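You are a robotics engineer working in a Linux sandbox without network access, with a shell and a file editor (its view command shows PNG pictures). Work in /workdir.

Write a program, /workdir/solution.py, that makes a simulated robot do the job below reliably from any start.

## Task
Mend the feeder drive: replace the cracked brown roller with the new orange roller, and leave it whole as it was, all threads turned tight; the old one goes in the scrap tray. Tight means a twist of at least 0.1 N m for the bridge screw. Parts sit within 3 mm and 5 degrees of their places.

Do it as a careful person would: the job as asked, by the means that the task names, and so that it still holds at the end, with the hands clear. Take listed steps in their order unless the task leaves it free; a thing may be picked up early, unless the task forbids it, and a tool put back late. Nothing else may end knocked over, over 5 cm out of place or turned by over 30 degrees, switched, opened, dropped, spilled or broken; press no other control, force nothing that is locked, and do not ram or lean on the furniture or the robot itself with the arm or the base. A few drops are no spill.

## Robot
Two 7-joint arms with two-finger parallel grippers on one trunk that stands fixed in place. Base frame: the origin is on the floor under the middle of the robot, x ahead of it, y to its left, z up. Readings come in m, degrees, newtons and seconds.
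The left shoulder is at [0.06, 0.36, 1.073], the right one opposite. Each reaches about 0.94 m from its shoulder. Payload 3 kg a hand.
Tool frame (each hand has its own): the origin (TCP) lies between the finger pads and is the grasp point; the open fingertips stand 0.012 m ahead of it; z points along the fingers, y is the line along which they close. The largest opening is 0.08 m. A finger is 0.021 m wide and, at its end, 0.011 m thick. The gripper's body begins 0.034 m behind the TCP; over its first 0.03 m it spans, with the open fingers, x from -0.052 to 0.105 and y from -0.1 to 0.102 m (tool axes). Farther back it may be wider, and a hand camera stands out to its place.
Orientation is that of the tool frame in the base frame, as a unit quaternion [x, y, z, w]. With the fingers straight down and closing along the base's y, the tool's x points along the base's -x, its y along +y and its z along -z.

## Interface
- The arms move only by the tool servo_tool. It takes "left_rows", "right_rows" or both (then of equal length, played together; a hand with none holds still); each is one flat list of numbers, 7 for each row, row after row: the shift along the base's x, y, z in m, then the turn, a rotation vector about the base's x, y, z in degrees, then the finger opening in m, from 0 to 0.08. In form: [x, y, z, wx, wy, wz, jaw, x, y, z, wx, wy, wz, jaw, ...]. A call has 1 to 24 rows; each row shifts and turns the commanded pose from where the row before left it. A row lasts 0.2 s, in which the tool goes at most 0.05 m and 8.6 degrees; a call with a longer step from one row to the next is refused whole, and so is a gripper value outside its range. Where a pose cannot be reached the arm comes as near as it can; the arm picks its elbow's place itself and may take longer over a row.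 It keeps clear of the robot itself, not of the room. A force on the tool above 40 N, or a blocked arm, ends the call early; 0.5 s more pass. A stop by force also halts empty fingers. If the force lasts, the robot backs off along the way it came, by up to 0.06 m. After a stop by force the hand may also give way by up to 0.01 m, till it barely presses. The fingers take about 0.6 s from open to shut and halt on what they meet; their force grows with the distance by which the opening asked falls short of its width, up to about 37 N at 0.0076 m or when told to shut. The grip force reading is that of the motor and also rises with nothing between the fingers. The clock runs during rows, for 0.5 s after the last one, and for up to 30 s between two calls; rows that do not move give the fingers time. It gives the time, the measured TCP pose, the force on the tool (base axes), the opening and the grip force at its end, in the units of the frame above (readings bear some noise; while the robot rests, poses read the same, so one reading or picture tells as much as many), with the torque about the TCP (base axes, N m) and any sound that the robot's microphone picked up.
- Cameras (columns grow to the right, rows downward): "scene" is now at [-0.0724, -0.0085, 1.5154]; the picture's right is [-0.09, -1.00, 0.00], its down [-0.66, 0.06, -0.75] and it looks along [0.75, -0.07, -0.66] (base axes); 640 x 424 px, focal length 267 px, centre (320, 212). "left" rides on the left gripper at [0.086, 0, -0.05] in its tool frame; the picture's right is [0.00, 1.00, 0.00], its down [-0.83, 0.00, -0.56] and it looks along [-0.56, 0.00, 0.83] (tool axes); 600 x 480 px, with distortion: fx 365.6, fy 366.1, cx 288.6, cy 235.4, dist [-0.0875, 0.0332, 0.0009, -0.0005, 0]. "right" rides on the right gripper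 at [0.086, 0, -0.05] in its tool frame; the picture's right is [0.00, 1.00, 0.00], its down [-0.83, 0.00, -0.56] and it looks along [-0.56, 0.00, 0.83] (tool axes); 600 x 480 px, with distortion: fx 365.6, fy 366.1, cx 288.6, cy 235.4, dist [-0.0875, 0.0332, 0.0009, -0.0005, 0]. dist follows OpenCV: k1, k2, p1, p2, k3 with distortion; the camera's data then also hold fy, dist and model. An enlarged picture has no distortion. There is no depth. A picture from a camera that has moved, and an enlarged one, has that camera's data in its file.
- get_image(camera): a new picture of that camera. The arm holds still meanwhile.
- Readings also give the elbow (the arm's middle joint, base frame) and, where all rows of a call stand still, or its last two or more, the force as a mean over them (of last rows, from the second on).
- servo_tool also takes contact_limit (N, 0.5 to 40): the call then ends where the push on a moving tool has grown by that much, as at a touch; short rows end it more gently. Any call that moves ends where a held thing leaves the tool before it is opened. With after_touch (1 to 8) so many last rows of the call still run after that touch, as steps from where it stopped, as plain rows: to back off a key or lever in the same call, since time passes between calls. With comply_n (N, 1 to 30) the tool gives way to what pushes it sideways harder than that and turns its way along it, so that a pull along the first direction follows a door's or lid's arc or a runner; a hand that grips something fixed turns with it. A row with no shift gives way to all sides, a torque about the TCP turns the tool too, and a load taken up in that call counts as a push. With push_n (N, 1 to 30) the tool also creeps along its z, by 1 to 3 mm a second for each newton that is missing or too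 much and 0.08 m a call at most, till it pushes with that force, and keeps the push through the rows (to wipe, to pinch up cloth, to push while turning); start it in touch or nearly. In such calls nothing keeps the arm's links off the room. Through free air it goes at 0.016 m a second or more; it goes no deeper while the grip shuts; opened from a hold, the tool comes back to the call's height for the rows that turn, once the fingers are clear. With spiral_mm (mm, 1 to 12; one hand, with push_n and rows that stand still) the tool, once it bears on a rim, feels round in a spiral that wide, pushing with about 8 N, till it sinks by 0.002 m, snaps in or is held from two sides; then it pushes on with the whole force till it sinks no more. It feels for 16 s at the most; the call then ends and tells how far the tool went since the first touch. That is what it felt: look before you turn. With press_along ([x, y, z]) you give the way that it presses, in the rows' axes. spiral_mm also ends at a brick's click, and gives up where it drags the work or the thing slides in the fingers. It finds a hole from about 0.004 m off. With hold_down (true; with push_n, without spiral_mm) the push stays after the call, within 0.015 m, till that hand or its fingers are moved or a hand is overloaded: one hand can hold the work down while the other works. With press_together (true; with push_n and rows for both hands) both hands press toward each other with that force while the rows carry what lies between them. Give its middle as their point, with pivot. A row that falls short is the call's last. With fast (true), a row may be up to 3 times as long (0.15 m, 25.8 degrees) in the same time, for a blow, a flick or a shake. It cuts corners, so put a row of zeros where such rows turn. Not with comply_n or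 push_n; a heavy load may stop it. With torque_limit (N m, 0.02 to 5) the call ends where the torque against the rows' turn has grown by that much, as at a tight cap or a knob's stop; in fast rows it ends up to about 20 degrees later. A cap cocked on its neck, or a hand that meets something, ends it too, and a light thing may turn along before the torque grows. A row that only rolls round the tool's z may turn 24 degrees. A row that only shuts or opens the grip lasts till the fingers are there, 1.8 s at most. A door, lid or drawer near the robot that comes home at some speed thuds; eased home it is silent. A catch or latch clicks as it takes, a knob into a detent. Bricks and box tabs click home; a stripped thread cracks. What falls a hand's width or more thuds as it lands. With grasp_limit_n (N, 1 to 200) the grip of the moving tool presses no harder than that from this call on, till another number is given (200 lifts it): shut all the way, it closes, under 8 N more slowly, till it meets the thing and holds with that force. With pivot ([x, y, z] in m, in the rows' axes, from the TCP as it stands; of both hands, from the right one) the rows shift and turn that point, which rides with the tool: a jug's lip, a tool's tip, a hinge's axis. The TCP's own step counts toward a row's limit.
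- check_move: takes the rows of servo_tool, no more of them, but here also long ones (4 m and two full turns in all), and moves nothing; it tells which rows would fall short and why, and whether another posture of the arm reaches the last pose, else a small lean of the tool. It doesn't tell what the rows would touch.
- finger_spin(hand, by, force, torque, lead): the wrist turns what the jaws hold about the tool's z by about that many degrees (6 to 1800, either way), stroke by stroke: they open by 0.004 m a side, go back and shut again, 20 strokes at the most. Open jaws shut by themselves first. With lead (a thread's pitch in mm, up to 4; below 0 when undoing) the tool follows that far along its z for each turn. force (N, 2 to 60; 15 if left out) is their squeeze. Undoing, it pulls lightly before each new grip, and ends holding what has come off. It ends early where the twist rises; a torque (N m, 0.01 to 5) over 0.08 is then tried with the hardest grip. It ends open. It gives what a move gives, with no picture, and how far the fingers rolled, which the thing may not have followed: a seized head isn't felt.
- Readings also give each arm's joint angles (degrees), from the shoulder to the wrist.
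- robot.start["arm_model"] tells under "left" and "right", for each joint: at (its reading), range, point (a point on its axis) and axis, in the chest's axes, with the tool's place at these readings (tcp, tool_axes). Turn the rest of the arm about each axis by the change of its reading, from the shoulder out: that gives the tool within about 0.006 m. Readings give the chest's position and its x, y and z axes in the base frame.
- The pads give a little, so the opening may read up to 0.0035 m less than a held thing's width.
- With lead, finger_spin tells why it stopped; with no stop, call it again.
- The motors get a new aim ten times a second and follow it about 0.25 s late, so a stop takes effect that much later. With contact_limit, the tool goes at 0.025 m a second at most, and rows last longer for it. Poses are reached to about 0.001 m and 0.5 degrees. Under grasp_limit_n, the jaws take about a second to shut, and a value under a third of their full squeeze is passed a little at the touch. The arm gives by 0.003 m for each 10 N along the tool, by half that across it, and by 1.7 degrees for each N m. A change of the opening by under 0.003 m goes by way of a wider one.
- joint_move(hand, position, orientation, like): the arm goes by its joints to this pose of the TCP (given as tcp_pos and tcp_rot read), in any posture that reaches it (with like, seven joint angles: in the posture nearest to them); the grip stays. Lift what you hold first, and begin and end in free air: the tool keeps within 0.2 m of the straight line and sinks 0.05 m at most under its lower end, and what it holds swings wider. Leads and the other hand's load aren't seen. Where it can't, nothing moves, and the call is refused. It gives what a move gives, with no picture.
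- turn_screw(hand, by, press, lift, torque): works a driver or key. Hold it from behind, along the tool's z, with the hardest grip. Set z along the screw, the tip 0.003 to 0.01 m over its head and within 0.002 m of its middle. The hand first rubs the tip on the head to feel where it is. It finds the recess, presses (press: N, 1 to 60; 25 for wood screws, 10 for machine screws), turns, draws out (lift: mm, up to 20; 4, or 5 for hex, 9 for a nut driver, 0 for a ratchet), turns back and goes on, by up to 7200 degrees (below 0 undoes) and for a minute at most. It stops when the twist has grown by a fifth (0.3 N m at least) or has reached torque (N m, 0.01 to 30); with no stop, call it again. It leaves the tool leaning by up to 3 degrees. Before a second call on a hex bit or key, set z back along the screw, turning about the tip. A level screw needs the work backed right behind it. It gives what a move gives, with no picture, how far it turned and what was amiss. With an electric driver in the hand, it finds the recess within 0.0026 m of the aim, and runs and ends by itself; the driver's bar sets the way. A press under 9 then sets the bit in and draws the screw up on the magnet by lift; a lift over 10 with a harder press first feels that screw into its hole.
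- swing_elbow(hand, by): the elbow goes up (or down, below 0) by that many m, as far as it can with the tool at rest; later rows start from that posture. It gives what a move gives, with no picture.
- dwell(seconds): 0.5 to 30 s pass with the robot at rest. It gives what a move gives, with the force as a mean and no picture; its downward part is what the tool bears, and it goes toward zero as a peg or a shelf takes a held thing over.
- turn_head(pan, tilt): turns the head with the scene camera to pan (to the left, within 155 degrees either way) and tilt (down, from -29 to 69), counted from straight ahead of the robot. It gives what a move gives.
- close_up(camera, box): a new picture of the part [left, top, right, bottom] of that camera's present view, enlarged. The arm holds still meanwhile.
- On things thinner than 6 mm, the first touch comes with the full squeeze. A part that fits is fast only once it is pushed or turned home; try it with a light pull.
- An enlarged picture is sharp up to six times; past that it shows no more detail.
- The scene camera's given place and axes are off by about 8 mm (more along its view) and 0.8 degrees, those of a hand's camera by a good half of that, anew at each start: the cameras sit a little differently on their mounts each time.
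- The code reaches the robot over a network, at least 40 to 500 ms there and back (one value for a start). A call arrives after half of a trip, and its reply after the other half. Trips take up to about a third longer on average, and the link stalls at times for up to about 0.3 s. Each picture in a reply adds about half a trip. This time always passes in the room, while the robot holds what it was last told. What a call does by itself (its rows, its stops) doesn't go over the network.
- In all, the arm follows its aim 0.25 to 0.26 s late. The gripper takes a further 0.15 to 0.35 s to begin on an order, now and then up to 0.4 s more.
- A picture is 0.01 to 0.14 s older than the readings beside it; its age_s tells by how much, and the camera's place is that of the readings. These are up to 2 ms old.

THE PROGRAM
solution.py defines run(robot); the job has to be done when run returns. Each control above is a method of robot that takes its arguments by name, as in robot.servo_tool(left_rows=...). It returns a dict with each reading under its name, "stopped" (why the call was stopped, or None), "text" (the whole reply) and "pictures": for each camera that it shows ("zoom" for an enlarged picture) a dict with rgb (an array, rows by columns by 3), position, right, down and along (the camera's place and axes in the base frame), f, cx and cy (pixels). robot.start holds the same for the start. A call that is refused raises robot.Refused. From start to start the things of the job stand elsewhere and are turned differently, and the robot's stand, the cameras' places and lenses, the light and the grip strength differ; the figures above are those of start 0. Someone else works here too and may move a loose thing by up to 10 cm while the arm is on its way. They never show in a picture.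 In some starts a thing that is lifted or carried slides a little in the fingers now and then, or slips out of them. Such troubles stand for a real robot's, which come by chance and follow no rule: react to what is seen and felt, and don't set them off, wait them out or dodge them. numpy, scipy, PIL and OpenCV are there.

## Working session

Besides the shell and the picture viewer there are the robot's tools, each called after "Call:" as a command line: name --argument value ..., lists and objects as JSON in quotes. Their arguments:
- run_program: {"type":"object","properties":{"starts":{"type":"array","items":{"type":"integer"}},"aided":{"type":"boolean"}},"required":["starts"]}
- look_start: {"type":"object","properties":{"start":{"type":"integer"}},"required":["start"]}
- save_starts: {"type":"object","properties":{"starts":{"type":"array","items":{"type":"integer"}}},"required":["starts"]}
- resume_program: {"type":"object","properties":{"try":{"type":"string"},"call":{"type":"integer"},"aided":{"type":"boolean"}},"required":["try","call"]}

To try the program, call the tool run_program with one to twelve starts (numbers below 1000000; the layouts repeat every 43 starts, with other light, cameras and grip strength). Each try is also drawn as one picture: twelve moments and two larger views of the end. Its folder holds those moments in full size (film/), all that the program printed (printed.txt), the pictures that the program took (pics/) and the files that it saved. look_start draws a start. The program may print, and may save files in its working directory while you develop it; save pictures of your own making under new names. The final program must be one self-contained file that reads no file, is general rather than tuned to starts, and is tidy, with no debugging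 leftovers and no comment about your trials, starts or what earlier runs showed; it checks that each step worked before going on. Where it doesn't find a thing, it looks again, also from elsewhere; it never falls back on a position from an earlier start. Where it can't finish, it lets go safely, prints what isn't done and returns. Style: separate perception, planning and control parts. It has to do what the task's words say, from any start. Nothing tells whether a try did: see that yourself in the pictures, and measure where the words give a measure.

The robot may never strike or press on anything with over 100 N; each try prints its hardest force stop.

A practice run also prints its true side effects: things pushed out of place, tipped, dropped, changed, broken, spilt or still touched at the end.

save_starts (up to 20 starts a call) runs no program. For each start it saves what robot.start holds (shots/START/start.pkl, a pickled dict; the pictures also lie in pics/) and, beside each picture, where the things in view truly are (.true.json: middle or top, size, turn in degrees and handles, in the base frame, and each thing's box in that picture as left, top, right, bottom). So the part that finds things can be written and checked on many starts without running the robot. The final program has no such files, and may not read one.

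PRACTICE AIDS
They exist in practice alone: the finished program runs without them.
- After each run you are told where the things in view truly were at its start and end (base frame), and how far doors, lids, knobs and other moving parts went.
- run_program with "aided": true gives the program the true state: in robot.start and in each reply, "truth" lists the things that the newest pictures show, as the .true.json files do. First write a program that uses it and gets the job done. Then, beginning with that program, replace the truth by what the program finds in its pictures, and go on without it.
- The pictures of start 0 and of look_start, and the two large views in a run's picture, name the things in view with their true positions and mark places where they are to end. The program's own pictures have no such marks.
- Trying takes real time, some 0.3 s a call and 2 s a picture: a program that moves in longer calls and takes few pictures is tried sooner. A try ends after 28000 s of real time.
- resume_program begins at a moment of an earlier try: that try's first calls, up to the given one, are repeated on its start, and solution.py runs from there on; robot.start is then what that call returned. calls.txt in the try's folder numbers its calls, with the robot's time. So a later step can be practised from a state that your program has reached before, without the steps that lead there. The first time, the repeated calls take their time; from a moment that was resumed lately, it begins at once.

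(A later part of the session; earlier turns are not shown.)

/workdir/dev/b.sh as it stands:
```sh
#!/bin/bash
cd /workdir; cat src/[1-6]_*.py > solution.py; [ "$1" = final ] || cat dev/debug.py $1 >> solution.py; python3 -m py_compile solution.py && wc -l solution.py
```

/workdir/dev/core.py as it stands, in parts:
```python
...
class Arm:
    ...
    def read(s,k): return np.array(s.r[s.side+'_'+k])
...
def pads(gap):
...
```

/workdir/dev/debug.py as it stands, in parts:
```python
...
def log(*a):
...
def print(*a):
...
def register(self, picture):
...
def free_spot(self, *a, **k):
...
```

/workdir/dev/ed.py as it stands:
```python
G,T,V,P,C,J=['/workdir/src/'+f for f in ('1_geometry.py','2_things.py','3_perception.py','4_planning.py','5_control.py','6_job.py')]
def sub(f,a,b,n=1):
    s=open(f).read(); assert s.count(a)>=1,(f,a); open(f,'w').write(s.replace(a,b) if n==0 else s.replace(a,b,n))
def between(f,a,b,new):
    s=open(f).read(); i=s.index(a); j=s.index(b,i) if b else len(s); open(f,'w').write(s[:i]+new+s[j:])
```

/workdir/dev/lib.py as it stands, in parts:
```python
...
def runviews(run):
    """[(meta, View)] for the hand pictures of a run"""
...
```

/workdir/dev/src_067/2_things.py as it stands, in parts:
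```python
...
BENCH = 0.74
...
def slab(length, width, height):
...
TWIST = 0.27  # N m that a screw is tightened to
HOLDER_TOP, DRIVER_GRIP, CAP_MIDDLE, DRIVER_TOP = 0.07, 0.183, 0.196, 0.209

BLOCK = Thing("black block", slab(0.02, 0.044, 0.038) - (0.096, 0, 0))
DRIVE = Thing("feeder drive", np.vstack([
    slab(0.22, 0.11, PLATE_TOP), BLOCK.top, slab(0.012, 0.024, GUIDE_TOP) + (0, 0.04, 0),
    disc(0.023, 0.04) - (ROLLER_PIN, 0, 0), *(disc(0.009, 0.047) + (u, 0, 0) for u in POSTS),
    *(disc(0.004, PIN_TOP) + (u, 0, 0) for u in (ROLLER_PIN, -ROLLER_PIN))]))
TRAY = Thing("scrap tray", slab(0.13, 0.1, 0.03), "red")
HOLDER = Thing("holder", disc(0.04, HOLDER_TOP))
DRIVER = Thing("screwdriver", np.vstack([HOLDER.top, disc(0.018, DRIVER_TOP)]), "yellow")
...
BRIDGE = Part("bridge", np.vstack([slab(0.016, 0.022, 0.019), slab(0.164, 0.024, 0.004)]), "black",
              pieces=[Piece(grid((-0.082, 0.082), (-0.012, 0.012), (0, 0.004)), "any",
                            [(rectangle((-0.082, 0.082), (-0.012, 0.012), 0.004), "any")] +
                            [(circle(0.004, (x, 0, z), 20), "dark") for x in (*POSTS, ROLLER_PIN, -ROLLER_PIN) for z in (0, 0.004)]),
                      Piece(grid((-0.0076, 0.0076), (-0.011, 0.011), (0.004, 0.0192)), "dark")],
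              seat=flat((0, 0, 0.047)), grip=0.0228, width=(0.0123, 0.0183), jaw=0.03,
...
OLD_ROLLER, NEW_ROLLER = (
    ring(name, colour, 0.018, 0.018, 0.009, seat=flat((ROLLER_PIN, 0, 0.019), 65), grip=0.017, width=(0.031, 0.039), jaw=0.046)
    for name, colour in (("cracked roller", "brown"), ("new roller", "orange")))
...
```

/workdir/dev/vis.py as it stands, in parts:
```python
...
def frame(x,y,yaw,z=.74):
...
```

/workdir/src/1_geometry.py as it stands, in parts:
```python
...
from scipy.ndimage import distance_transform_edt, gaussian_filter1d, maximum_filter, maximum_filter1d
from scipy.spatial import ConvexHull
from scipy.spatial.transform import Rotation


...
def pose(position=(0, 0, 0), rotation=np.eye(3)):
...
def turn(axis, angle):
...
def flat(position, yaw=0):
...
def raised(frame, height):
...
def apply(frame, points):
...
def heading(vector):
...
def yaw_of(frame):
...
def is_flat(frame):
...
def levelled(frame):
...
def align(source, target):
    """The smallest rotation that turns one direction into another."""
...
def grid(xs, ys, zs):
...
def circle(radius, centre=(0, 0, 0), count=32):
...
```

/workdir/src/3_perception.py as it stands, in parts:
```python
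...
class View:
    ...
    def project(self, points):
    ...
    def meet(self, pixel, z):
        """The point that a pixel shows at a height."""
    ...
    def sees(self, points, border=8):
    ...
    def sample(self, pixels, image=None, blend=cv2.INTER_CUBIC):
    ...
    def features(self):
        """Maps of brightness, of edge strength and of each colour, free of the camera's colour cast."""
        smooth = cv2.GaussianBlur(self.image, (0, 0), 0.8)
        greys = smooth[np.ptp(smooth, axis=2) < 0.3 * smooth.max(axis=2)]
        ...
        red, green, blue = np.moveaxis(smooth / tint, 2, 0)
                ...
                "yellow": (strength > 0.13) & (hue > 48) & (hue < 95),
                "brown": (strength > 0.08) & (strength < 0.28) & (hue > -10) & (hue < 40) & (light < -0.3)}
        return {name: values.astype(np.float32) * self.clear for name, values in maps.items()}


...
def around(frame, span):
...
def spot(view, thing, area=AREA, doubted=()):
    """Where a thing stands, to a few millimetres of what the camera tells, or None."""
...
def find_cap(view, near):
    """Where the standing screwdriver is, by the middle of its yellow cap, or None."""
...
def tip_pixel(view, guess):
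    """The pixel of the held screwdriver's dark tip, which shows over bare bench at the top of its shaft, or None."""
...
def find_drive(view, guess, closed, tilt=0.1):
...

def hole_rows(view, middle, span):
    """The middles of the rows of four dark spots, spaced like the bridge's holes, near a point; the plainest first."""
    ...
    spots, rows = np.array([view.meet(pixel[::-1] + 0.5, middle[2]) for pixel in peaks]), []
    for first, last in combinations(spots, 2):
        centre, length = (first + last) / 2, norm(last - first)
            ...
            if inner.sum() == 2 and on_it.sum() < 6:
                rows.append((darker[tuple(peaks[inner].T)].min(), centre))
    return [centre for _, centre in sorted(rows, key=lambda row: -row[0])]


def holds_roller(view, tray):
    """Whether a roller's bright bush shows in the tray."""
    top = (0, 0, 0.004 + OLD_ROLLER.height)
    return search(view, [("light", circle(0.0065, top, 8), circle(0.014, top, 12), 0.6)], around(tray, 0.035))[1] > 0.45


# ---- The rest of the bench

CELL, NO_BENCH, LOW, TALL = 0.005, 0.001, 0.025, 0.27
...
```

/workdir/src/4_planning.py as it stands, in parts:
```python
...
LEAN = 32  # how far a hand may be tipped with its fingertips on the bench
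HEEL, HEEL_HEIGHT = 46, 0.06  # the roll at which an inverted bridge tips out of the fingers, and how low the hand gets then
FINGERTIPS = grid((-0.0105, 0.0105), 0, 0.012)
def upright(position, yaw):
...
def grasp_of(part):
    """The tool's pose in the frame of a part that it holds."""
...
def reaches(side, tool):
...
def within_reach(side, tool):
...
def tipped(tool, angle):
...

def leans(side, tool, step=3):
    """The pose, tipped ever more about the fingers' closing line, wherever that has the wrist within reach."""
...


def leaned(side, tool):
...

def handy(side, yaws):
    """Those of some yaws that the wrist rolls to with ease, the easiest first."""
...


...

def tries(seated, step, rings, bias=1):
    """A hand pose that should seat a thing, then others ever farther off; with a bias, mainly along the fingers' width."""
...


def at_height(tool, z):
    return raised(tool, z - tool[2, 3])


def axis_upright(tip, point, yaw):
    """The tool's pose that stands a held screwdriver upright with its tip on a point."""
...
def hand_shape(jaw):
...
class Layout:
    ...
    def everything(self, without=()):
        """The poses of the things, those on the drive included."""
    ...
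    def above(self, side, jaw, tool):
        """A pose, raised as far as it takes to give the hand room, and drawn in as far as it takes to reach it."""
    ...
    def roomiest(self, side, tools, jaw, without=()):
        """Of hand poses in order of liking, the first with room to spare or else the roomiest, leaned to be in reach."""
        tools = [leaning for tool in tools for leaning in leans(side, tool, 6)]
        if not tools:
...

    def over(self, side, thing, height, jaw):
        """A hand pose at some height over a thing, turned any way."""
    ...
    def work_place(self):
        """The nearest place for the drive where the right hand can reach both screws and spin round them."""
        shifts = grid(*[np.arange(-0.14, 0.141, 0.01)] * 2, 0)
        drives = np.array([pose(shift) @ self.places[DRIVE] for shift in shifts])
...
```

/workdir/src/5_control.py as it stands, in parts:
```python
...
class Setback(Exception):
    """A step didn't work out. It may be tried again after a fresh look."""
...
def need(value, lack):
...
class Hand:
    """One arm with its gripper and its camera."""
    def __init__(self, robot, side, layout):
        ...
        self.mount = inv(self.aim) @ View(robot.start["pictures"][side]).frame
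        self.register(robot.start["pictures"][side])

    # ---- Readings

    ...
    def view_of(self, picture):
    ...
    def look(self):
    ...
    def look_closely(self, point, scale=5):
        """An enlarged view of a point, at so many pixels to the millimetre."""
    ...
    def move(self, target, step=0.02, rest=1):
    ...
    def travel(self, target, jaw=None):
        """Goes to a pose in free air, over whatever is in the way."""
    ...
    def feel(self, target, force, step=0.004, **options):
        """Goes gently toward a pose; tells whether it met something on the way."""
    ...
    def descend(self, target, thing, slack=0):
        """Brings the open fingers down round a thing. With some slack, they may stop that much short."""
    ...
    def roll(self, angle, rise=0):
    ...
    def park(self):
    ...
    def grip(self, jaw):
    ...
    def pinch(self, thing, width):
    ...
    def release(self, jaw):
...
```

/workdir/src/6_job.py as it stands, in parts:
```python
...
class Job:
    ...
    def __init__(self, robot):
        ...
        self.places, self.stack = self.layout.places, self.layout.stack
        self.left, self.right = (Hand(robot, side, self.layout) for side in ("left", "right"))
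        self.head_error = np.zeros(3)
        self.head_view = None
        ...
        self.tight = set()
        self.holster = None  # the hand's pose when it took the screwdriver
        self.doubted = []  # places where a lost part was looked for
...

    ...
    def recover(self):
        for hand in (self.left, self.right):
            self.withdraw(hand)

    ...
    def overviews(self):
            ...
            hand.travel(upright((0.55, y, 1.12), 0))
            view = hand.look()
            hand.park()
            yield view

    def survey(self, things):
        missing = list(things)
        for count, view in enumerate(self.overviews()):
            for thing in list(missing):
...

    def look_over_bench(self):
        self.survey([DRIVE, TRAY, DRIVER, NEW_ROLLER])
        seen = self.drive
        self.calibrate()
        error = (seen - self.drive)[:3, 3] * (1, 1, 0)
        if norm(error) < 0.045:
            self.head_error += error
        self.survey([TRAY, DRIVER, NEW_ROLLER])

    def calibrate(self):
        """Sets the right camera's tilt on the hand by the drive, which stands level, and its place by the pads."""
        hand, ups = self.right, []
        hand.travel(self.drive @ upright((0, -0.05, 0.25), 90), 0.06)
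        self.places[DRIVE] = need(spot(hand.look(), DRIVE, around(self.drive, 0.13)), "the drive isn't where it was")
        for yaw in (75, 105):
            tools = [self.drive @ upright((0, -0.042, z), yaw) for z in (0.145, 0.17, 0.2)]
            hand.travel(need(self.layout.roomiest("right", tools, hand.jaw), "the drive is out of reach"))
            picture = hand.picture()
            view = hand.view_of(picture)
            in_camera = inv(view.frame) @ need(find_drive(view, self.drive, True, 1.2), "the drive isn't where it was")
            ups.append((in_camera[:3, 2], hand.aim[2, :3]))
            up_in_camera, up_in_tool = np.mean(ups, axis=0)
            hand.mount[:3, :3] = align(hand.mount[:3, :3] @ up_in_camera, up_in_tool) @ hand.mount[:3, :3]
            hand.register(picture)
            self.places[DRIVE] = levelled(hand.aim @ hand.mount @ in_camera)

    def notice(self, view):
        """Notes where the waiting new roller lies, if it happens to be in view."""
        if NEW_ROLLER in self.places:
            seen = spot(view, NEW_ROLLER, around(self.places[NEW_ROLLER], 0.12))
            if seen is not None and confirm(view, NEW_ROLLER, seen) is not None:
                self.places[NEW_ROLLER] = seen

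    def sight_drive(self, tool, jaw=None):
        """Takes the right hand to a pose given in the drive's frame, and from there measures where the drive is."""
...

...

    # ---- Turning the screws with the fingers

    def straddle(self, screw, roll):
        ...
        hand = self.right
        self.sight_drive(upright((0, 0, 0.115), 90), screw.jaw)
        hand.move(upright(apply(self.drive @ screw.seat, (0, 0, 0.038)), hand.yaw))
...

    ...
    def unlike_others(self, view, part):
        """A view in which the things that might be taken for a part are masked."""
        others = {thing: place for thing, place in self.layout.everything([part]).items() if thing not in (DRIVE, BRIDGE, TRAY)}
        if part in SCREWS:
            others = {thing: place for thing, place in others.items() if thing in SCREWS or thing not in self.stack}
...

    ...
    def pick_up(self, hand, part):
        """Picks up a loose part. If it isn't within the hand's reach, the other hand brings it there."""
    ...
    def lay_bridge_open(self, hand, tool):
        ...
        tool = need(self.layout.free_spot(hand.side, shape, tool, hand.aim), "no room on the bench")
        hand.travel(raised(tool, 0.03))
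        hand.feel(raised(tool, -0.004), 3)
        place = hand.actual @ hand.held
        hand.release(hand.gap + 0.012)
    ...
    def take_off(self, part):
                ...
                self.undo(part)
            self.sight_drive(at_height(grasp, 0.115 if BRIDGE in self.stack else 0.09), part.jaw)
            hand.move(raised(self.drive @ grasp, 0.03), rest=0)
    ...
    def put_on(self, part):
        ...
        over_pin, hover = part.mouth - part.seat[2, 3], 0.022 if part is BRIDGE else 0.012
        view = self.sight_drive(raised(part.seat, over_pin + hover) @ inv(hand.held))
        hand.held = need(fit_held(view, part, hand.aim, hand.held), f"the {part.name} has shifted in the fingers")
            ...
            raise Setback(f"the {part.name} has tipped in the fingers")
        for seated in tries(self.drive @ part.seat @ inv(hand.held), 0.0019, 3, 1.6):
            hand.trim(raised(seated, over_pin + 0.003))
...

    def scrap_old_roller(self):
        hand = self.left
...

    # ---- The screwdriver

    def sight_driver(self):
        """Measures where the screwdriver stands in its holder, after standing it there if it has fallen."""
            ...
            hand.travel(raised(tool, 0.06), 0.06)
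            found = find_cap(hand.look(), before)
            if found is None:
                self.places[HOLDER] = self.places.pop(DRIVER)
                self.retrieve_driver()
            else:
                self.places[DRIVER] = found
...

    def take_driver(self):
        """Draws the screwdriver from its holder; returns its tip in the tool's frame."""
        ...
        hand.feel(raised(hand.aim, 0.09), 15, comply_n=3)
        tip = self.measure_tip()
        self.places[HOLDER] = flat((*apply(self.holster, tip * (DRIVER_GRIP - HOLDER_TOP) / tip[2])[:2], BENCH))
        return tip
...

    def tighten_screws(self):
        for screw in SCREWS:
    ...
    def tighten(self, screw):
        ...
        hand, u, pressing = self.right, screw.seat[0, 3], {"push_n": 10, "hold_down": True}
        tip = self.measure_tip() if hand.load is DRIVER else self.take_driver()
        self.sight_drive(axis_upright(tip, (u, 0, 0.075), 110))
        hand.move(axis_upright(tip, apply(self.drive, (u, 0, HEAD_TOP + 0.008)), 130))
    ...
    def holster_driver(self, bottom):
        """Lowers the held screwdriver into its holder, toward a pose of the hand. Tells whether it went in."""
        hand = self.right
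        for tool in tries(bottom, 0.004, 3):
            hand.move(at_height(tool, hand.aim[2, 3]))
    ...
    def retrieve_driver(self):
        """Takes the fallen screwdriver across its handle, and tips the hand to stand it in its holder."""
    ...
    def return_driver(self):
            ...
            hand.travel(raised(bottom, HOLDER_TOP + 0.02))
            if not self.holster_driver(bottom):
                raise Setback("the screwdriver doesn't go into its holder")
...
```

View /workdir/m.png

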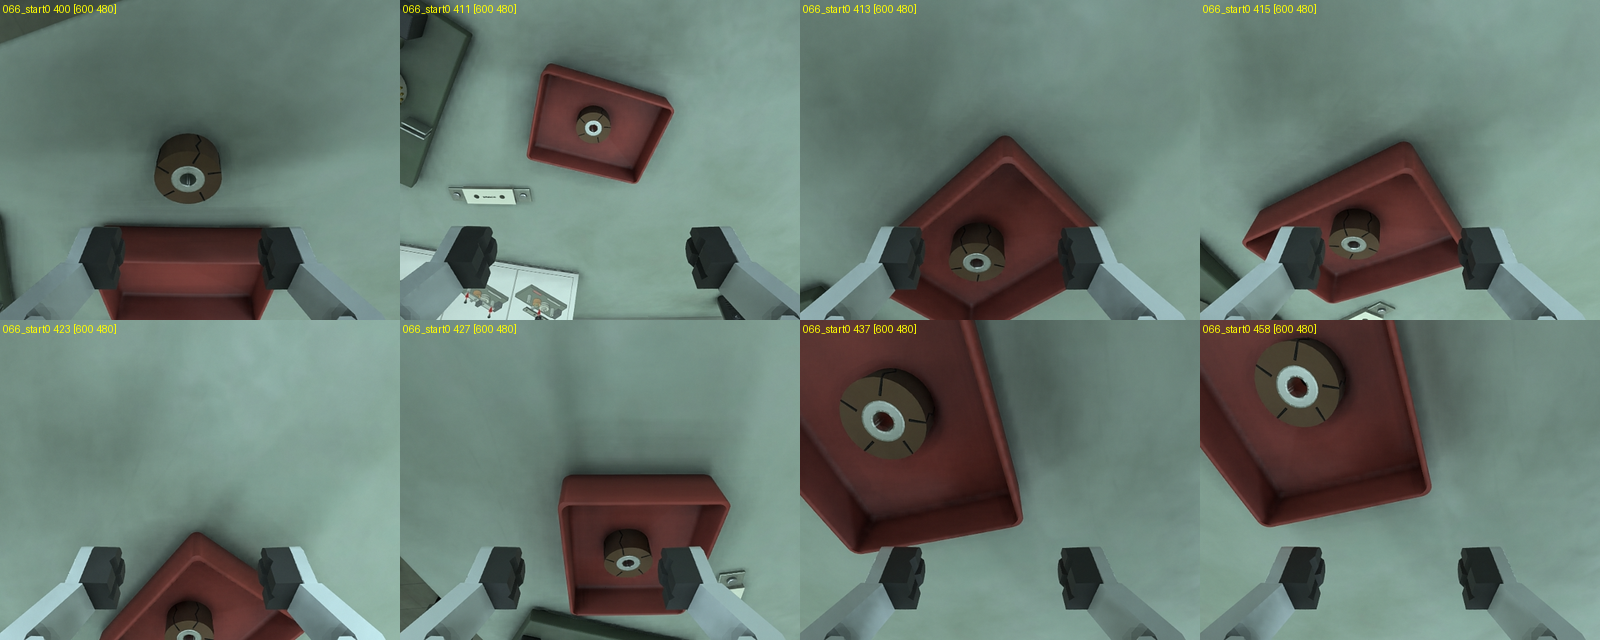

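```bash
cd /workdir; cat > dev/t72.py <<'E'
exec(open('/workdir/dev/lib.py').read())
import os
def filled(view,tray):
    floor=apply(tray,grid(np.arange(-0.056,0.057,0.002),np.arange(-0.04,0.041,0.002),0.018))
    other=view.sees(floor)&(view.sample(view.project(floor)[None],view.features['red'])[0]<0.5)
    return other.sum()*4, view.sees(floor).mean()
for d in sorted(glob.glob('/workdir/runs/0[5-7]*')):
    r=os.path.basename(d)
    try: V=runviews(r)
    except Exception as e: continue
    out=[]
    for m,v in V:
        if m['who'].endswith('scrap_old_roller') or (r=='066_start0' and m['n']==411):
            t=spot(v,TRAY,around(m['places']['scrap tray'],.13))
            out.append((m['n'],m['load'] and 'held',None if t is None else filled(v,t)))
        if 'close_in' in m['who'] and 'cracked roller' in m['places'] and 'new roller' in m['places'] and len(m['stack'])==0 and np.linalg.norm(m['aim'][:2,3]-m['places']['cracked roller'][:2,3])<.02 and m['aim'][1,3]>-.3 and not any(o[1]=='col' for o in out):
            px=v.project(apply(m['places']['cracked roller'],circle(.013,(0,0,.018),24)))
            out.append((m['n'],'col',[round(float(v.sample(px[None],v.features[c]).mean()),2) for c in ('brown','red')]))
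    if out: print(r,out)
E
python3 dev/t72.py
```

```text
065_start2 [(193, 'col', [0.33, 0.0]), (217, 'held', (np.int64(0), np.float64(1.0))), (222, None, (np.int64(1300), np.float64(1.0)))]
065_start4 [(201, 'col', [0.79, 0.0]), (223, 'held', (np.int64(0), np.float64(1.0))), (228, None, (np.int64(1200), np.float64(1.0)))]
065_start8 [(215, 'col', [0.41, 0.0])]
065_start9 [(267, 'col', [0.81, 0.0]), (288, 'held', (np.int64(0), np.float64(1.0))), (293, None, (np.int64(1396), np.float64(1.0)))]
066_start0 [(400, 'col', [0.95, 0.0]), (411, None, (np.int64(1236), np.float64(1.0)))]
066_start11 [(223, 'col', [0.2, 0.0]), (272, 'held', (np.int64(0), np.float64(1.0))), (277, None, (np.int64(1396), np.float64(1.0)))]
066_start12 [(262, 'col', [0.79, 0.0]), (283, 'held', (np.int64(0), np.float64(1.0))), (288, None, (np.int64(1316), np.float64(1.0)))]
066_start13 [(177, 'col', [1.0, 0.0]), (184, 'held', (np.int64(4), np.float64(1.0))), (189, None, (np.int64(1240), np.float64(1.0)))]
066_start5 [(236, 'col', [0.83, 0.0]), (258, 'held', (np.int64(0), np.float64(1.0))), (263, None, (np.int64(1284), np.float64(1.0)))]
067_start20 [(176, 'col', [1.0, 0.0]), (182, 'held', (np.int64(0), np.float64(1.0))), (187, None, (np.int64(1372), np.float64(1.0)))]
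067_start22 [(169, 'col', [0.97, 0.0]), (176, 'held', (np.int64(0), np.float64(1.0))), (181, None, (np.int64(1260), np.float64(1.0)))]
067_start23 [(162, 'col', [1.0, 0.0]), (169, 'held', (np.int64(0), np.float64(1.0))), (174, None, (np.int64(1348), np.float64(1.0)))]
067_start24 [(180, 'col', [1.0, 0.0]), (186, 'held', (np.int64(8), np.float64(1.0))), (191, None, (np.int64(1268), np.float64(1.0)))]
067_start25 [(176, 'col', [1.0, 0.0]), (183, 'held', (np.int64(0), np.float64(1.0))), (188, None, (np.int64(1276), np.float64(1.0)))]
071_start27 [(156, 'col', [1.0, 0.0]), (162, 'held', (np.int64(0), np.float64(1.0))), (167, None, (np.int64(1268), np.float64(1.0)))]
071_start28 [(168, 'col', [1.0, 0.0]), (175, 'held', (np.int64(0), np.float64(1.0))), (180, None, (np.int64(1248), np.float64(1.0)))]
```

```bash
cd /workdir; cp -r src dev/src_071; cat > /tmp/p1.py <<'E'
exec(open('/workdir/dev/ed.py').read())
sub(G,"from scipy.spatial import ConvexHull\n","from scipy.spatial import ConvexHull\nfrom scipy.spatial.distance import cdist\n")
# perception
sub(V,'''"brown": (strength > 0.08) & (strength < 0.28) & (hue > -10) & (hue < 40) & (light < -0.3)}
''','''"brown": (strength > 0.08) & (strength < 0.28) & (hue > -10) & (hue < 40) & (light < -0.3)}
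        maps["brown"] &= ~maps["red"]
''')
between(V,'def hole_rows(','    for first, last in combinations','''def holes(view, near):
    """The dark round spots that are as wide as a pin's hole, taken to be as high as a point, and how dark each is."""
    millimetre = 0.001 * view.focal[0] / norm(near - view.frame[:3, 3])
    light = cv2.GaussianBlur(view.features["light"], (0, 0), 1.5 * millimetre)
    shifts = np.int32(circle(8 * millimetre, count=8)[:, :2])
    darker = np.min([np.roll(light, shift, (0, 1)) for shift in shifts], axis=0) - light
    peaks = np.argwhere((darker == maximum_filter(darker, int(8 * millimetre))) & (darker > 0.12))
    return np.reshape([view.meet(pixel[::-1] + 0.5, near[2]) for pixel in peaks], (-1, 3)), darker[tuple(peaks.T)]


def find_holder(view, near):
    """Where the empty holder is, by the hole in its top, or None."""
    mouth = apply(near, (0, 0, HOLDER_TOP))
    spots, darkness = holes(view, mouth)
    darkness = darkness * (norm(spots - mouth, axis=1) < 0.02)
    return flat(spots[darkness.argmax()] - (0, 0, HOLDER_TOP)) if np.any(darkness > 0.25) else None


def hole_rows(view, middle, span):
    """The middles of the rows of four holes, spaced like the bridge's, near a point; the plainest first."""
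    (spots, darkness), rows = holes(view, middle), []
''')
sub(V,"rows.append((darker[tuple(peaks[inner].T)].min(), centre))","rows.append((darkness[inner].min(), centre))")
between(V,'def holds_roller(','# ---- The rest of the bench','''def holds_roller(view, tray):
    """Whether as much of the tray's red floor is hidden as a roller hides."""
    floor = apply(tray, slab(0.112, 0.08, OLD_ROLLER.height))
    hidden = view.sees(floor) & (view.sample(view.project(floor)[None], view.features["red"])[0] < 0.5)
    return hidden.sum() > len(OLD_ROLLER.top) / 2


''')
# planning
between(P,'def tries(','def at_height','''def tries(seated, spread, catch, count):
    """Hand poses that may seat a thing, each the likeliest once those before it have failed.

    The first may be off by a spread, along and across the fingers' width. A try mostly works within catch of the spot.
    """
    errors = grid(*[np.linspace(-4, 4, 25)] * 2, 0)
    shifts, odds = errors * (*spread, 0), (1 + np.sum(errors ** 2, axis=1) / 5) ** -3
    works = 0.75 * np.exp(-(cdist(shifts, shifts) / catch) ** 4)
    for _ in range(count):
        best = np.argmax(works @ odds)
        yield pose(turn("z", heading(seated[:, 1]) - 90) @ shifts[best]) @ seated
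        odds = odds * (1 - works[best])


def knob_of(drive):
    return drive @ BRIDGE.seat @ grasp_of(BRIDGE)


def slide_for(drive, goal):
    """The hand that can slide the drive by its knob the farthest toward a goal, and that shift."""
    shifts, slides = np.linspace(0, (goal - drive)[:3, 3] * (1, 1, 0), 11), []
    for side in ("right", "left"):
        within = np.cumprod([leaned(side, pose(shift) @ knob_of(drive)) is not None for shift in shifts]).sum()
        slides.append((within, side, shifts[max(0, within - 1)]))
    return max(slides, key=lambda slide: slide[0])[1:]


''')
sub(P,"shifts = grid(*[np.arange(-0.14, 0.141, 0.01)] * 2, 0)","shifts = grid(*[np.arange(-0.2, 0.141, 0.01)] * 2, 0)")
sub(P,"HEEL, HEEL_HEIGHT = 46, 0.06 ","HEEL, HEEL_HEIGHT = 46, 0.062 ")
# control
sub(C,'''        self.register(robot.start["pictures"][side])
''','''        self.register(robot.start["pictures"][side])
        self.calibrated = False
''')
# job
between(J,'    def look_over_bench(','    def notice(','''    def look_over_bench(self):
        self.survey([DRIVE, TRAY, DRIVER, NEW_ROLLER])
        seen = self.drive
        self.calibrate(self.hands[slide_for(seen, seen)[0]])
        error = (seen - self.drive)[:3, 3] * (1, 1, 0)
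        if norm(error) < 0.045:
            self.head_error += error
        self.survey([TRAY, DRIVER, NEW_ROLLER])

    def calibrate(self, hand):
        """Sets a camera's tilt on its hand by the drive, which stands level, and its place by the pads."""
        self.other(hand).park()
        if hand.calibrated:
            return
        moved, ups = "the drive isn't where it was", []
        hand.travel(within_reach(hand.side, self.drive @ upright((0, -0.05, 0.25), 90)), 0.06)
        self.places[DRIVE] = need(spot(hand.look(), DRIVE, around(self.drive, 0.13)), moved)
        for yaw in (75, 105):
            tools = [self.drive @ upright((0, -0.042, z), yaw) for z in (0.145, 0.17, 0.2)]
            tool = self.layout.roomiest(hand.side, tools, hand.jaw)
            hand.travel(self.layout.above(hand.side, hand.jaw, tools[0]) if tool is None else tool)
            picture = hand.picture()
            view = hand.view_of(picture)
            in_camera = inv(view.frame) @ need(find_drive(view, self.drive, True, 1.2), moved)
            ups.append((in_camera[:3, 2], hand.aim[2, :3]))
            up_in_camera, up_in_tool = np.mean(ups, axis=0)
            hand.mount[:3, :3] = align(hand.mount[:3, :3] @ up_in_camera, up_in_tool) @ hand.mount[:3, :3]
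            hand.register(picture)
            self.places[DRIVE] = levelled(hand.aim @ hand.mount @ in_camera)
        hand.calibrated = True

''')
between(J,'    def sight_drive(','    # ---- Turning the screws','''    def sight_drive(self, hand, tool, jaw=None):
        """Takes a hand to a pose given in the drive's frame, and from there measures where the drive is."""
        for _ in range(3):
            before = self.drive
            hand.travel(need(leaned(hand.side, before @ tool), "the drive is out of reach"), jaw)
            view = hand.look()
            self.notice(view)
            self.places[DRIVE] = levelled(need(find_drive(view, before, BRIDGE in self.stack), "lost sight of the drive"))
            if norm((self.drive - before)[:3, 3]) < 0.01 and abs(yaw_of(inv(before) @ self.drive)) < 4:
                return view
        raise Setback("the drive doesn't stay put")

    # ---- Sliding the drive by the bridge's knob

    def pull_drive_near(self):
        self.home = self.drive if self.home is None else self.home
        self.slide_drive(self.layout.work_place())
        self.calibrate(self.right)

    def slide_drive(self, goal):
        over_knob = raised(knob_of(pose()), 0.05)
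        for _ in range(6):
            if norm((goal - self.drive)[:2, 3]) < 0.008:
                return
            hand = self.hands[slide_for(self.drive, goal)[0]]
            self.calibrate(hand)
            self.sight_drive(hand, over_knob, BRIDGE.jaw)
            side, shift = slide_for(self.drive, goal)
            if side == hand.side:
                self.drag_drive(hand, pose(shift))
                self.sight_drive(hand, over_knob)
        raise Setback("the drive won't slide")

    def drag_drive(self, hand, shift):
        ends = [need(leaned(hand.side, knob_of(drive)), "the drive is out of reach") for drive in (self.drive, shift @ self.drive)]
        tool = pose(ends[0][:3, 3], max(ends, key=lean_of)[:3, :3])
        hand.move(raised(tool, 0.025))
        hand.descend(tool, BRIDGE)
        hand.pinch("knob", BRIDGE.width)
        hand.move(raised(hand.aim, 0.003), rest=0)
        hand.feel(shift @ hand.aim, 25)
        hand.move(raised(hand.aim, -0.003), rest=0)
        self.places[DRIVE] = pose(hand.aim[:3, 3] - tool[:3, 3]) @ self.drive
        hand.grip(BRIDGE.jaw)

''')
sub(J,'''        self.left, self.right = (Hand(robot, side, self.layout) for side in ("left", "right"))
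''','''        self.hands = {side: Hand(robot, side, self.layout) for side in ("left", "right")}
        self.left, self.right = self.hands.values()
''')
sub(J,"for hand in (self.left, self.right):","for hand in self.hands.values():",0)
sub(J,"self.sight_drive(upright((0, 0, 0.115), 90), screw.jaw)","self.sight_drive(hand, upright((0, 0, 0.115), 90), screw.jaw)")
sub(J,"self.sight_drive(at_height(","self.sight_drive(hand, at_height(")
sub(J,"self.sight_drive(raised(part.seat","self.sight_drive(hand, raised(part.seat")
sub(J,"self.sight_drive(axis_upright(","self.sight_drive(hand, axis_upright(")
sub(J,"inv(hand.held), 0.0019, 3, 1.6):","inv(hand.held), (0.0014, 0.001), 0.0017, 18):")
sub(J,'''        others = {thing: place for thing, place in self.layout.everything([part]).items() if thing not in (DRIVE, BRIDGE, TRAY)}
''','''        others = self.layout.everything([part, BRIDGE] + [TRAY] * (part is not OLD_ROLLER))
        del others[DRIVE]
''')
sub(J,'''        hand.travel(raised(tool, 0.03))
        hand.feel(raised(tool, -0.004), 3)
''','''        hand.move(at_height(hand.aim, max(hand.aim[2, 3], tool[2, 3] + 0.03)), rest=0)
        hand.travel(raised(tool, 0.03))
        hand.feel(raised(tool, -0.004 * is_flat(tool)), 3)
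''')
between(J,'    def scrap_old_roller(','    # ---- The screwdriver','''    def over_tray(self, height):
        self.left.travel(need(self.layout.over("left", TRAY, height, OLD_ROLLER.jaw), "the tray is out of reach"))

    def look_into_tray(self):
        """Measures where the tray is; tells whether the cracked roller lies in it."""
        self.over_tray(0.12)
        view = self.left.look()
        self.places[TRAY] = need(spot(view, TRAY, around(self.places[TRAY], 0.13)), "the tray isn't where it was")
        return holds_roller(view, self.places[TRAY])

    def scrap_old_roller(self):
        hand = self.left
        if OLD_ROLLER not in self.places:
            lost_at = hand.aim
            if self.look_into_tray():
                return hand.park()
            hand.travel(lost_at)
        self.pick_up(hand, OLD_ROLLER)
        self.look_into_tray()
        self.over_tray(0.05)
        hand.feel(at_height(hand.aim, BENCH + OLD_ROLLER.grip), 4)
        hand.release(OLD_ROLLER.jaw)
        if not self.look_into_tray():
            raise Setback("the cracked roller isn't in the tray")
        hand.park()

''')
sub(J,'''            found = find_cap(hand.look(), before)
            if found is None:
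                self.places[HOLDER] = self.places.pop(DRIVER)
                self.retrieve_driver()
''','''            view = hand.look()
            found = find_cap(view, before)
            if found is None:
                self.places[HOLDER] = self.places.pop(DRIVER)
                self.note_holder(view)
                self.retrieve_driver()
''')
between(J,'    def take_driver(','    def tighten_screws(','''    def note_holder(self, view):
        found = find_holder(view, self.places[HOLDER])
        if found is not None:
            self.places[HOLDER] = found

    def take_driver(self):
        hand, tool = self.right, self.sight_driver()
        hand.move(raised(tool, 0.045), rest=0)
        hand.descend(tool, DRIVER)
        hand.pinch(DRIVER.name, HANDLE_WIDTH)
        self.holster_yaw = hand.yaw
        self.places[HOLDER] = self.places.pop(DRIVER)
        hand.load, hand.held = DRIVER, pose((0, 0, DRIVER_GRIP - 0.003))
        hand.feel(raised(hand.aim, 0.1), 15, comply_n=3)

    def measure_tip(self):
        """Finds the tip in the tool's frame: its depth by a touch on the bare bench, its direction from the camera."""
        hand = self.right
        length = hand.held[2, 3]
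        bare = [(x, 0, length, 0.012) for x in (0, -0.02, -0.04)] + hand_shape(0.03)
        tool = need(self.layout.free_spot("right", bare, upright((0, 0, BENCH + length), 0), hand.aim), "no room on the bench")
        hand.travel(raised(tool, 0.03))
        if not hand.feel(raised(tool, -0.015), 3, 0.002):
            raise Setback("the screwdriver's tip doesn't reach the bench")
        hand.held[2, 3] = hand.height
        hand.move(raised(hand.aim, 0.015), rest=2)
        hand.aim = hand.actual
        guess, camera = apply(hand.aim, hand.held[:3, 3]), hand.mount[:3, 3]
        view = hand.look_closely(guess)
        ray = hand.aim[:3, :3].T @ view.ray(need(tip_pixel(view, guess), "can't see the screwdriver's tip"))
        hand.held = pose(camera + ray * (hand.held[2, 3] - camera[2]) / ray[2])
        hand.move(raised(hand.aim, 0.015), rest=0)
        return hand.held[:3, 3]

    def ready_driver(self):
        """Has the screwdriver in the hand, gripped anew if it has slid off its handle. Returns its tip."""
        hand = self.right
        for _ in range(3):
            if hand.load is not DRIVER:
                self.take_driver()
            tip = self.measure_tip()
            if hand.gap > HANDLE_WIDTH[0]:
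                return tip
            self.return_driver()
        raise Setback("the screwdriver keeps sliding in the fingers")

''')
sub(J,"tip = self.measure_tip() if hand.load is DRIVER else self.take_driver()","tip = self.ready_driver()")
sub(J,"self.holster = None  # the hand's pose when it took the screwdriver","self.holster_yaw = None  # the hand's yaw when it took the screwdriver")
sub(J,"for tool in tries(bottom, 0.004, 3):","for tool in tries(bottom, (0.0025, 0.0025), 0.003, 20):")
between(J,'''            tip = self.measure_tip()
            bottom = axis_upright(tip, self.places[HOLDER]''','''            if not self.holster_driver(bottom):''','''            in_holder = axis_upright(self.measure_tip(), (0, 0, -0.002), self.holster_yaw)
            hand.travel(raised(self.places[HOLDER] @ in_holder, HOLDER_TOP + 0.025) @ pose((0, 0.035, 0)))
            self.note_holder(hand.look())
            bottom = self.places[HOLDER] @ in_holder
''')
sub(T,"HOLDER_TOP, DRIVER_GRIP, CAP_MIDDLE, DRIVER_TOP = 0.07, 0.183, 0.196, 0.209\n","HOLDER_TOP, DRIVER_GRIP, CAP_MIDDLE, DRIVER_TOP = 0.07, 0.183, 0.196, 0.209\nHANDLE_WIDTH = (0.025, 0.036)\n")
E
python3 /tmp/p1.py; cat >> dev/debug.py <<'E'
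_find_holder = find_holder
def find_holder(view, near):
    T = _find_holder(view, near); s, d = holes(view, apply(near, (0, 0, HOLDER_TOP))); k = norm(s[:, :2] - near[:2, 3], axis=1) < .03
    log('      holder', np.round(near[:2, 3] * 1e3, 1), np.round(s[k, :2] * 1e3, 1).tolist(), np.round(d[k], 2)); return T
E
dev/b.sh; cat > /tmp/t.py <<'E'
exec(open('/workdir/dev/lib.py').read())
print(np.round([t[:2,3]*1e3 for t in tries(upright((0,0,0),0),(.0014,.001),.0017,18)],1).tolist())
print(np.round([t[:2,3]*1e3 for t in tries(upright((0,0,0),0),(.0025,.0025),.003,20)],1).tolist())
for m,v in runviews('071_start28'):
    if m['n'] in (511,522,533): print(m['n'],m['places']['holder'][:2,3],find_holder(v,flat((.784,-.300,.74))))
for x in (.7,.77,.83):
  for y in (-.17,0,.09,.15):
    print(x,y,[ (lambda r:(r[0][0],int(norm(r[1])*1e3)))(slide_for(flat((x,y,.74),yaw),flat((.66,-.08,.74),yaw))) for yaw in (-140,-115,-90,-65,-36)],[ (lambda r:(r[0][0],int(norm(r[1])*1e3)))(slide_for(flat((.66,-.08,.74),yaw),flat((x,y,.74),yaw))) for yaw in (-140,-115,-90,-65,-36)], int(1e3*np.hypot(x-.66,y+.08)))
E
python3 /tmp/t.py
```

```text
2167 solution.py
[[0.0, 0.0], [-0.5, 0.0], [1.9, 0.0], [-1.9, 0.0], [0.5, -1.7], [0.5, 1.7], [2.8, 0.0], [-2.3, -1.0], [-1.9, 1.7], [1.9, -1.7], [1.9, 2.0], [-3.7, 0.3], [-0.9, -2.3], [4.2, 0.0], [-0.9, 2.3], [-3.3, -2.0], [2.8, -2.3], [3.3, 2.0]]
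[[0.0, 0.0], [0.8, 0.0], [-2.5, 0.0], [0.8, -3.3], [0.8, 3.3], [4.2, 0.0], [-3.3, 3.3], [-3.3, -3.3], [3.3, 4.2], [3.3, -4.2], [-5.0, 0.0], [-0.8, 5.0], [-0.8, -5.0], [5.8, 0.0], [-5.8, 3.3], [-5.8, -3.3], [5.0, 4.2], [5.0, -4.2], [0.0, 0.0], [0.0, 7.5]]
511 [ 0.7757 -0.2965] [[ 1.      0.      0.      0.7792]
 [ 0.      1.      0.     -0.3037]
 [ 0.      0.      1.      0.74  ]
 [ 0.      0.      0.      1.    ]]
522 [ 0.7757 -0.2965] None
533 [ 0.7757 -0.2965] [[ 1.      0.      0.      0.7801]
 [ 0.      1.      0.     -0.3016]
 [ 0.      0.      1.      0.74  ]
 [ 0.      0.      0.      1.    ]]
0.7 -0.17 [('r', 98), ('r', 98), ('r', 98), ('r', 98), ('r', 98)] [('r', 98), ('r', 98), ('r', 98), ('r', 98), ('r', 98)] 98
0.7 0 [('r', 89), ('r', 89), ('r', 89), ('r', 89), ('r', 89)] [('r', 89), ('r', 89), ('r', 89), ('r', 89), ('r', 89)] 89
0.7 0.09 [('r', 174), ('r', 174), ('r', 174), ('r', 174), ('r', 174)] [('r', 174), ('r', 174), ('r', 174), ('r', 174), ('r', 174)] 174
0.7 0.15 [('l', 233), ('l', 233), ('r', 233), ('r', 233), ('r', 233)] [('l', 233), ('l', 233), ('r', 233), ('r', 233), ('r', 233)] 233
0.77 -0.17 [('r', 142), ('r', 142), ('r', 142), ('r', 142), ('r', 142)] [('r', 142), ('r', 142), ('r', 142), ('r', 142), ('r', 142)] 142
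0.77 0 [('r', 136), ('r', 136), ('r', 136), ('r', 136), ('r', 136)] [('r', 136), ('r', 136), ('r', 136), ('r', 136), ('r', 136)] 136
0.77 0.09 [('l', 202), ('l', 202), ('r', 202), ('r', 202), ('r', 202)] [('l', 202), ('l', 202), ('r', 202), ('r', 202), ('r', 202)] 202
0.77 0.15 [('l', 254), ('l', 254), ('l', 254), ('l', 254), ('l', 254)] [('l', 254), ('l', 254), ('l', 254), ('l', 254), ('l', 254)] 254
0.83 -0.17 [('r', 192), ('r', 192), ('r', 192), ('r', 192), ('r', 192)] [('r', 192), ('r', 192), ('r', 192), ('r', 192), ('r', 192)] 192
0.83 0 [('l', 187), ('l', 187), ('r', 187), ('r', 187), ('r', 0)] [('l', 187), ('l', 187), ('r', 187), ('r', 187), ('r', 169)] 187
0.83 0.09 [('l', 240), ('l', 240), ('l', 240), ('l', 240), ('r', 0)] [('l', 240), ('l', 240), ('l', 240), ('l', 240), ('r', 192)] 240
0.83 0.15 [('l', 286), ('l', 286), ('l', 286), ('l', 286), ('l', 286)] [('l', 286), ('l', 286), ('l', 286), ('l', 286), ('l', 286)] 286
```

```bash
cd /workdir; cat > /tmp/p2.py <<'E'
exec(open('/workdir/dev/ed.py').read())
between(P,'def leans(','def handy','''def leans(side, tool, most=24, step=3):
    """The pose, tipped ever more about the fingers' closing line, wherever that has the wrist within reach."""
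    tools = [tipped(tool, angle) for angle in sorted(range(-most, most + 1, step), key=abs)]
    return [tool for tool in tools if reaches(side, tool)]


def leaned(side, tool):
    return next(iter(leans(side, tool, 36)), None)


''')
sub(P,"leans(side, tool, 6)","leans(side, tool, step=6)")
E
python3 /tmp/p2.py; python3 /tmp/t.py | tail -4; dev/b.sh
```

```text
0.83 -0.17 [('r', 192), ('r', 192), ('r', 192), ('r', 192), ('r', 192)] [('r', 192), ('r', 192), ('r', 192), ('r', 192), ('r', 192)] 192
0.83 0 [('l', 187), ('l', 187), ('r', 187), ('r', 187), ('r', 187)] [('l', 187), ('l', 187), ('r', 187), ('r', 187), ('r', 187)] 187
0.83 0.09 [('l', 240), ('l', 240), ('l', 240), ('l', 240), ('r', 0)] [('l', 240), ('l', 240), ('l', 240), ('l', 240), ('r', 216)] 240
0.83 0.15 [('l', 286), ('l', 286), ('l', 286), ('l', 286), ('l', 286)] [('l', 286), ('l', 286), ('l', 286), ('l', 286), ('l', 286)] 286
2167 solution.py
```

Call:
run_program --starts '[26,28,7,47]' --aided true

```text
start 26: the program ran to its end; ended at 910 s after 451 calls; force stops 0; side effects: none; picture: runs/072_start26/film.png
truly, at the start (base frame, m): feeder drive base middle [0.769, 0.087, 0.767], turned -115.0 degrees; tape sprocket middle [0.778, 0.107, 0.772], turned -115.0 degrees; new orange roller middle [0.734, -0.314, 0.749], turned -60.0 degrees; brass spacer middle [0.759, 0.067, 0.781], turned -115.0 degrees; steel bridge middle [0.769, 0.087, 0.797], turned -115.0 degrees; bridge screw middle [0.798, 0.151, 0.789], turned -115.0 degrees; bridge screw middle [0.74, 0.023, 0.789], turned -115.0 degrees; cracked brown roller middle [0.759, 0.067, 0.768], turned -115.0 degrees; scrap top [0.85, 0.3, 0.744], turned -90.0 degrees; scrap tray middle [0.85, 0.3, 0.755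], turned -90.0 degrees; cross screwdriver middle [0.832, -0.256, 0.846], turned -107.0 degrees
truly, at the end (base frame, m): feeder drive base middle [0.765, 0.087, 0.767], turned -115.0 degrees; tape sprocket middle [0.775, 0.108, 0.772], turned -115.0 degrees; new orange roller middle [0.756, 0.066, 0.768], turned -35.0 degrees; brass spacer middle [0.756, 0.067, 0.781], turned -154.0 degrees; steel bridge middle [0.766, 0.086, 0.797], turned -115.0 degrees; bridge screw middle [0.794, 0.15, 0.789], turned -112.0 degrees; bridge screw middle [0.736, 0.023, 0.789], turned 102.0 degrees; cracked brown roller middle [0.855, 0.298, 0.753], turned 156.0 degrees; scrap top [0.851, 0.3, 0.744], turned -90.0 degrees
The feeder drive is mended.
real 637 s, calls 451

start 28: the program ran to its end; ended at 1569 s after 853 calls; force stops 1, the hardest at 46 N; side effects: none; picture: runs/072_start28/film.png
truly, at the start (base frame, m): feeder drive base middle [0.693, 0.035, 0.767], turned -117.0 degrees; tape sprocket middle [0.703, 0.055, 0.772], turned -117.0 degrees; new orange roller middle [0.635, -0.185, 0.749], turned 40.0 degrees; brass spacer middle [0.682, 0.015, 0.781], turned -117.0 degrees; steel bridge middle [0.693, 0.035, 0.797], turned -117.0 degrees; bridge screw middle [0.724, 0.097, 0.789], turned -117.0 degrees; bridge screw middle [0.661, -0.028, 0.789], turned -117.0 degrees; cracked brown roller middle [0.682, 0.015, 0.768], turned -117.0 degrees; scrap top [0.8, 0.25, 0.744], turned -90.0 degrees; cross screwdriver middle [0.782, -0.306, 0.846], turned -107.0 degrees; scrap tray middle [0.8, 0.25, 0.755], turned -90.0 degrees
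truly, at the end (base frame, m): feeder drive base middle [0.652, 0.004, 0.767], turned -116.0 degrees; tape sprocket middle [0.662, 0.025, 0.772], turned -117.0 degrees; new orange roller middle [0.642, -0.016, 0.768], turned 63.0 degrees; steel bridge middle [0.652, 0.004, 0.797], turned -116.0 degrees; cracked brown roller middle [0.806, 0.25, 0.753], turned 147.0 degrees; scrap top [0.8, 0.25, 0.744], turned -90.0 degrees; cross screwdriver middle [0.782, -0.306, 0.846], turned -110.0 degrees; leaflet middle [0.981, -0.086, 0.873], turned -100.0 degrees
Trying to take out the second screw: the screw doesn't lift
Trying to put on the bridge: the bridge slipped out of the fingers
Trying to put in the second screw: the screw slipped out of the fingers
Trying to put in the second screw: it doesn't take its thread
Trying to put in the second screw: the fingers missed the screw
Trying to tighten the screws: the screwdriver slipped out of the fingers
Trying to tighten the screws: a screw doesn't get tight
Trying to tighten the screws: a screw doesn't get tight
TIME CAP
real 1422 s, calls 853

start 7: the program ran to its end; ended at 986 s after 459 calls; force stops 1, the hardest at 40 N; side effects: none; picture: runs/072_start7/film.png
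truly, at the start (base frame, m): feeder drive base middle [0.677, -0.026, 0.767], turned -68.0 degrees; tape sprocket middle [0.668, -0.005, 0.772], turned -68.0 degrees; new orange roller middle [0.685, -0.271, 0.749], turned -131.0 degrees; brass spacer middle [0.685, -0.047, 0.781], turned -68.0 degrees; steel bridge middle [0.677, -0.026, 0.797], turned -68.0 degrees; bridge screw middle [0.651, 0.039, 0.789], turned -68.0 degrees; bridge screw middle [0.703, -0.091, 0.789], turned -68.0 degrees; cracked brown roller middle [0.685, -0.047, 0.768], turned -68.0 degrees; scrap top [0.8, 0.25, 0.744], turned -90.0 degrees; cross screwdriver middle [0.782, -0.306, 0.846], turned -107.0 degrees; scrap tray middle [0.8, 0.25, 0.755], turned -90.0 degrees
truly, at the end (base frame, m): feeder drive base middle [0.676, -0.023, 0.767], turned -68.0 degrees; tape sprocket middle [0.668, -0.002, 0.772], turned -68.0 degrees; new orange roller middle [0.685, -0.044, 0.768], turned -29.0 degrees; brass spacer middle [0.684, -0.044, 0.781], turned -77.0 degrees; steel bridge middle [0.676, -0.023, 0.797], turned -68.0 degrees; bridge screw middle [0.702, -0.088, 0.789], turned 150.0 degrees; cracked brown roller middle [0.8, 0.25, 0.753], turned -23.0 degrees; scrap top [0.8, 0.25, 0.744], turned -90.0 degrees; cross screwdriver middle [0.778, -0.308, 0.846], turned -89.0 degrees
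The feeder drive is mended.
real 650 s, calls 459

start 47: the program ran to its end; ended at 930 s after 463 calls; force stops 1, the hardest at 40 N; side effects: none; picture: runs/072_start47/film.png
truly, at the start (base frame, m): feeder drive base middle [0.665, -0.046, 0.767], turned -86.0 degrees; tape sprocket middle [0.664, -0.023, 0.772], turned -86.0 degrees; new orange roller middle [0.674, -0.397, 0.749], turned 113.0 degrees; brass spacer middle [0.667, -0.068, 0.781], turned -86.0 degrees; steel bridge middle [0.665, -0.046, 0.797], turned -86.0 degrees; bridge screw middle [0.66, 0.024, 0.789], turned -86.0 degrees; bridge screw middle [0.671, -0.116, 0.789], turned -86.0 degrees; cracked brown roller middle [0.667, -0.068, 0.768], turned -86.0 degrees; scrap top [0.8, 0.15, 0.744], turned -90.0 degrees; cross screwdriver middle [0.782, -0.405, 0.846], turned -107.0 degrees; scrap tray middle [0.8, 0.15, 0.755], turned -90.0 degrees
truly, at the end (base frame, m): feeder drive base middle [0.664, -0.044, 0.767], turned -88.0 degrees; tape sprocket middle [0.663, -0.021, 0.772], turned -87.0 degrees; new orange roller middle [0.664, -0.066, 0.768], turned 166.0 degrees; brass spacer middle [0.665, -0.066, 0.781], turned -83.0 degrees; steel bridge middle [0.664, -0.044, 0.797], turned -88.0 degrees; bridge screw middle [0.667, -0.114, 0.789], turned -16.0 degrees; cracked brown roller middle [0.804, 0.149, 0.753], turned -101.0 degrees; scrap top [0.8, 0.15, 0.744], turned -90.0 degrees; cross screwdriver middle [0.777, -0.402, 0.846], turned -79.0 degrees
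Trying to take out the first screw: the right hand was stopped on its way
The feeder drive is mended.
real 632 s, calls 463
```

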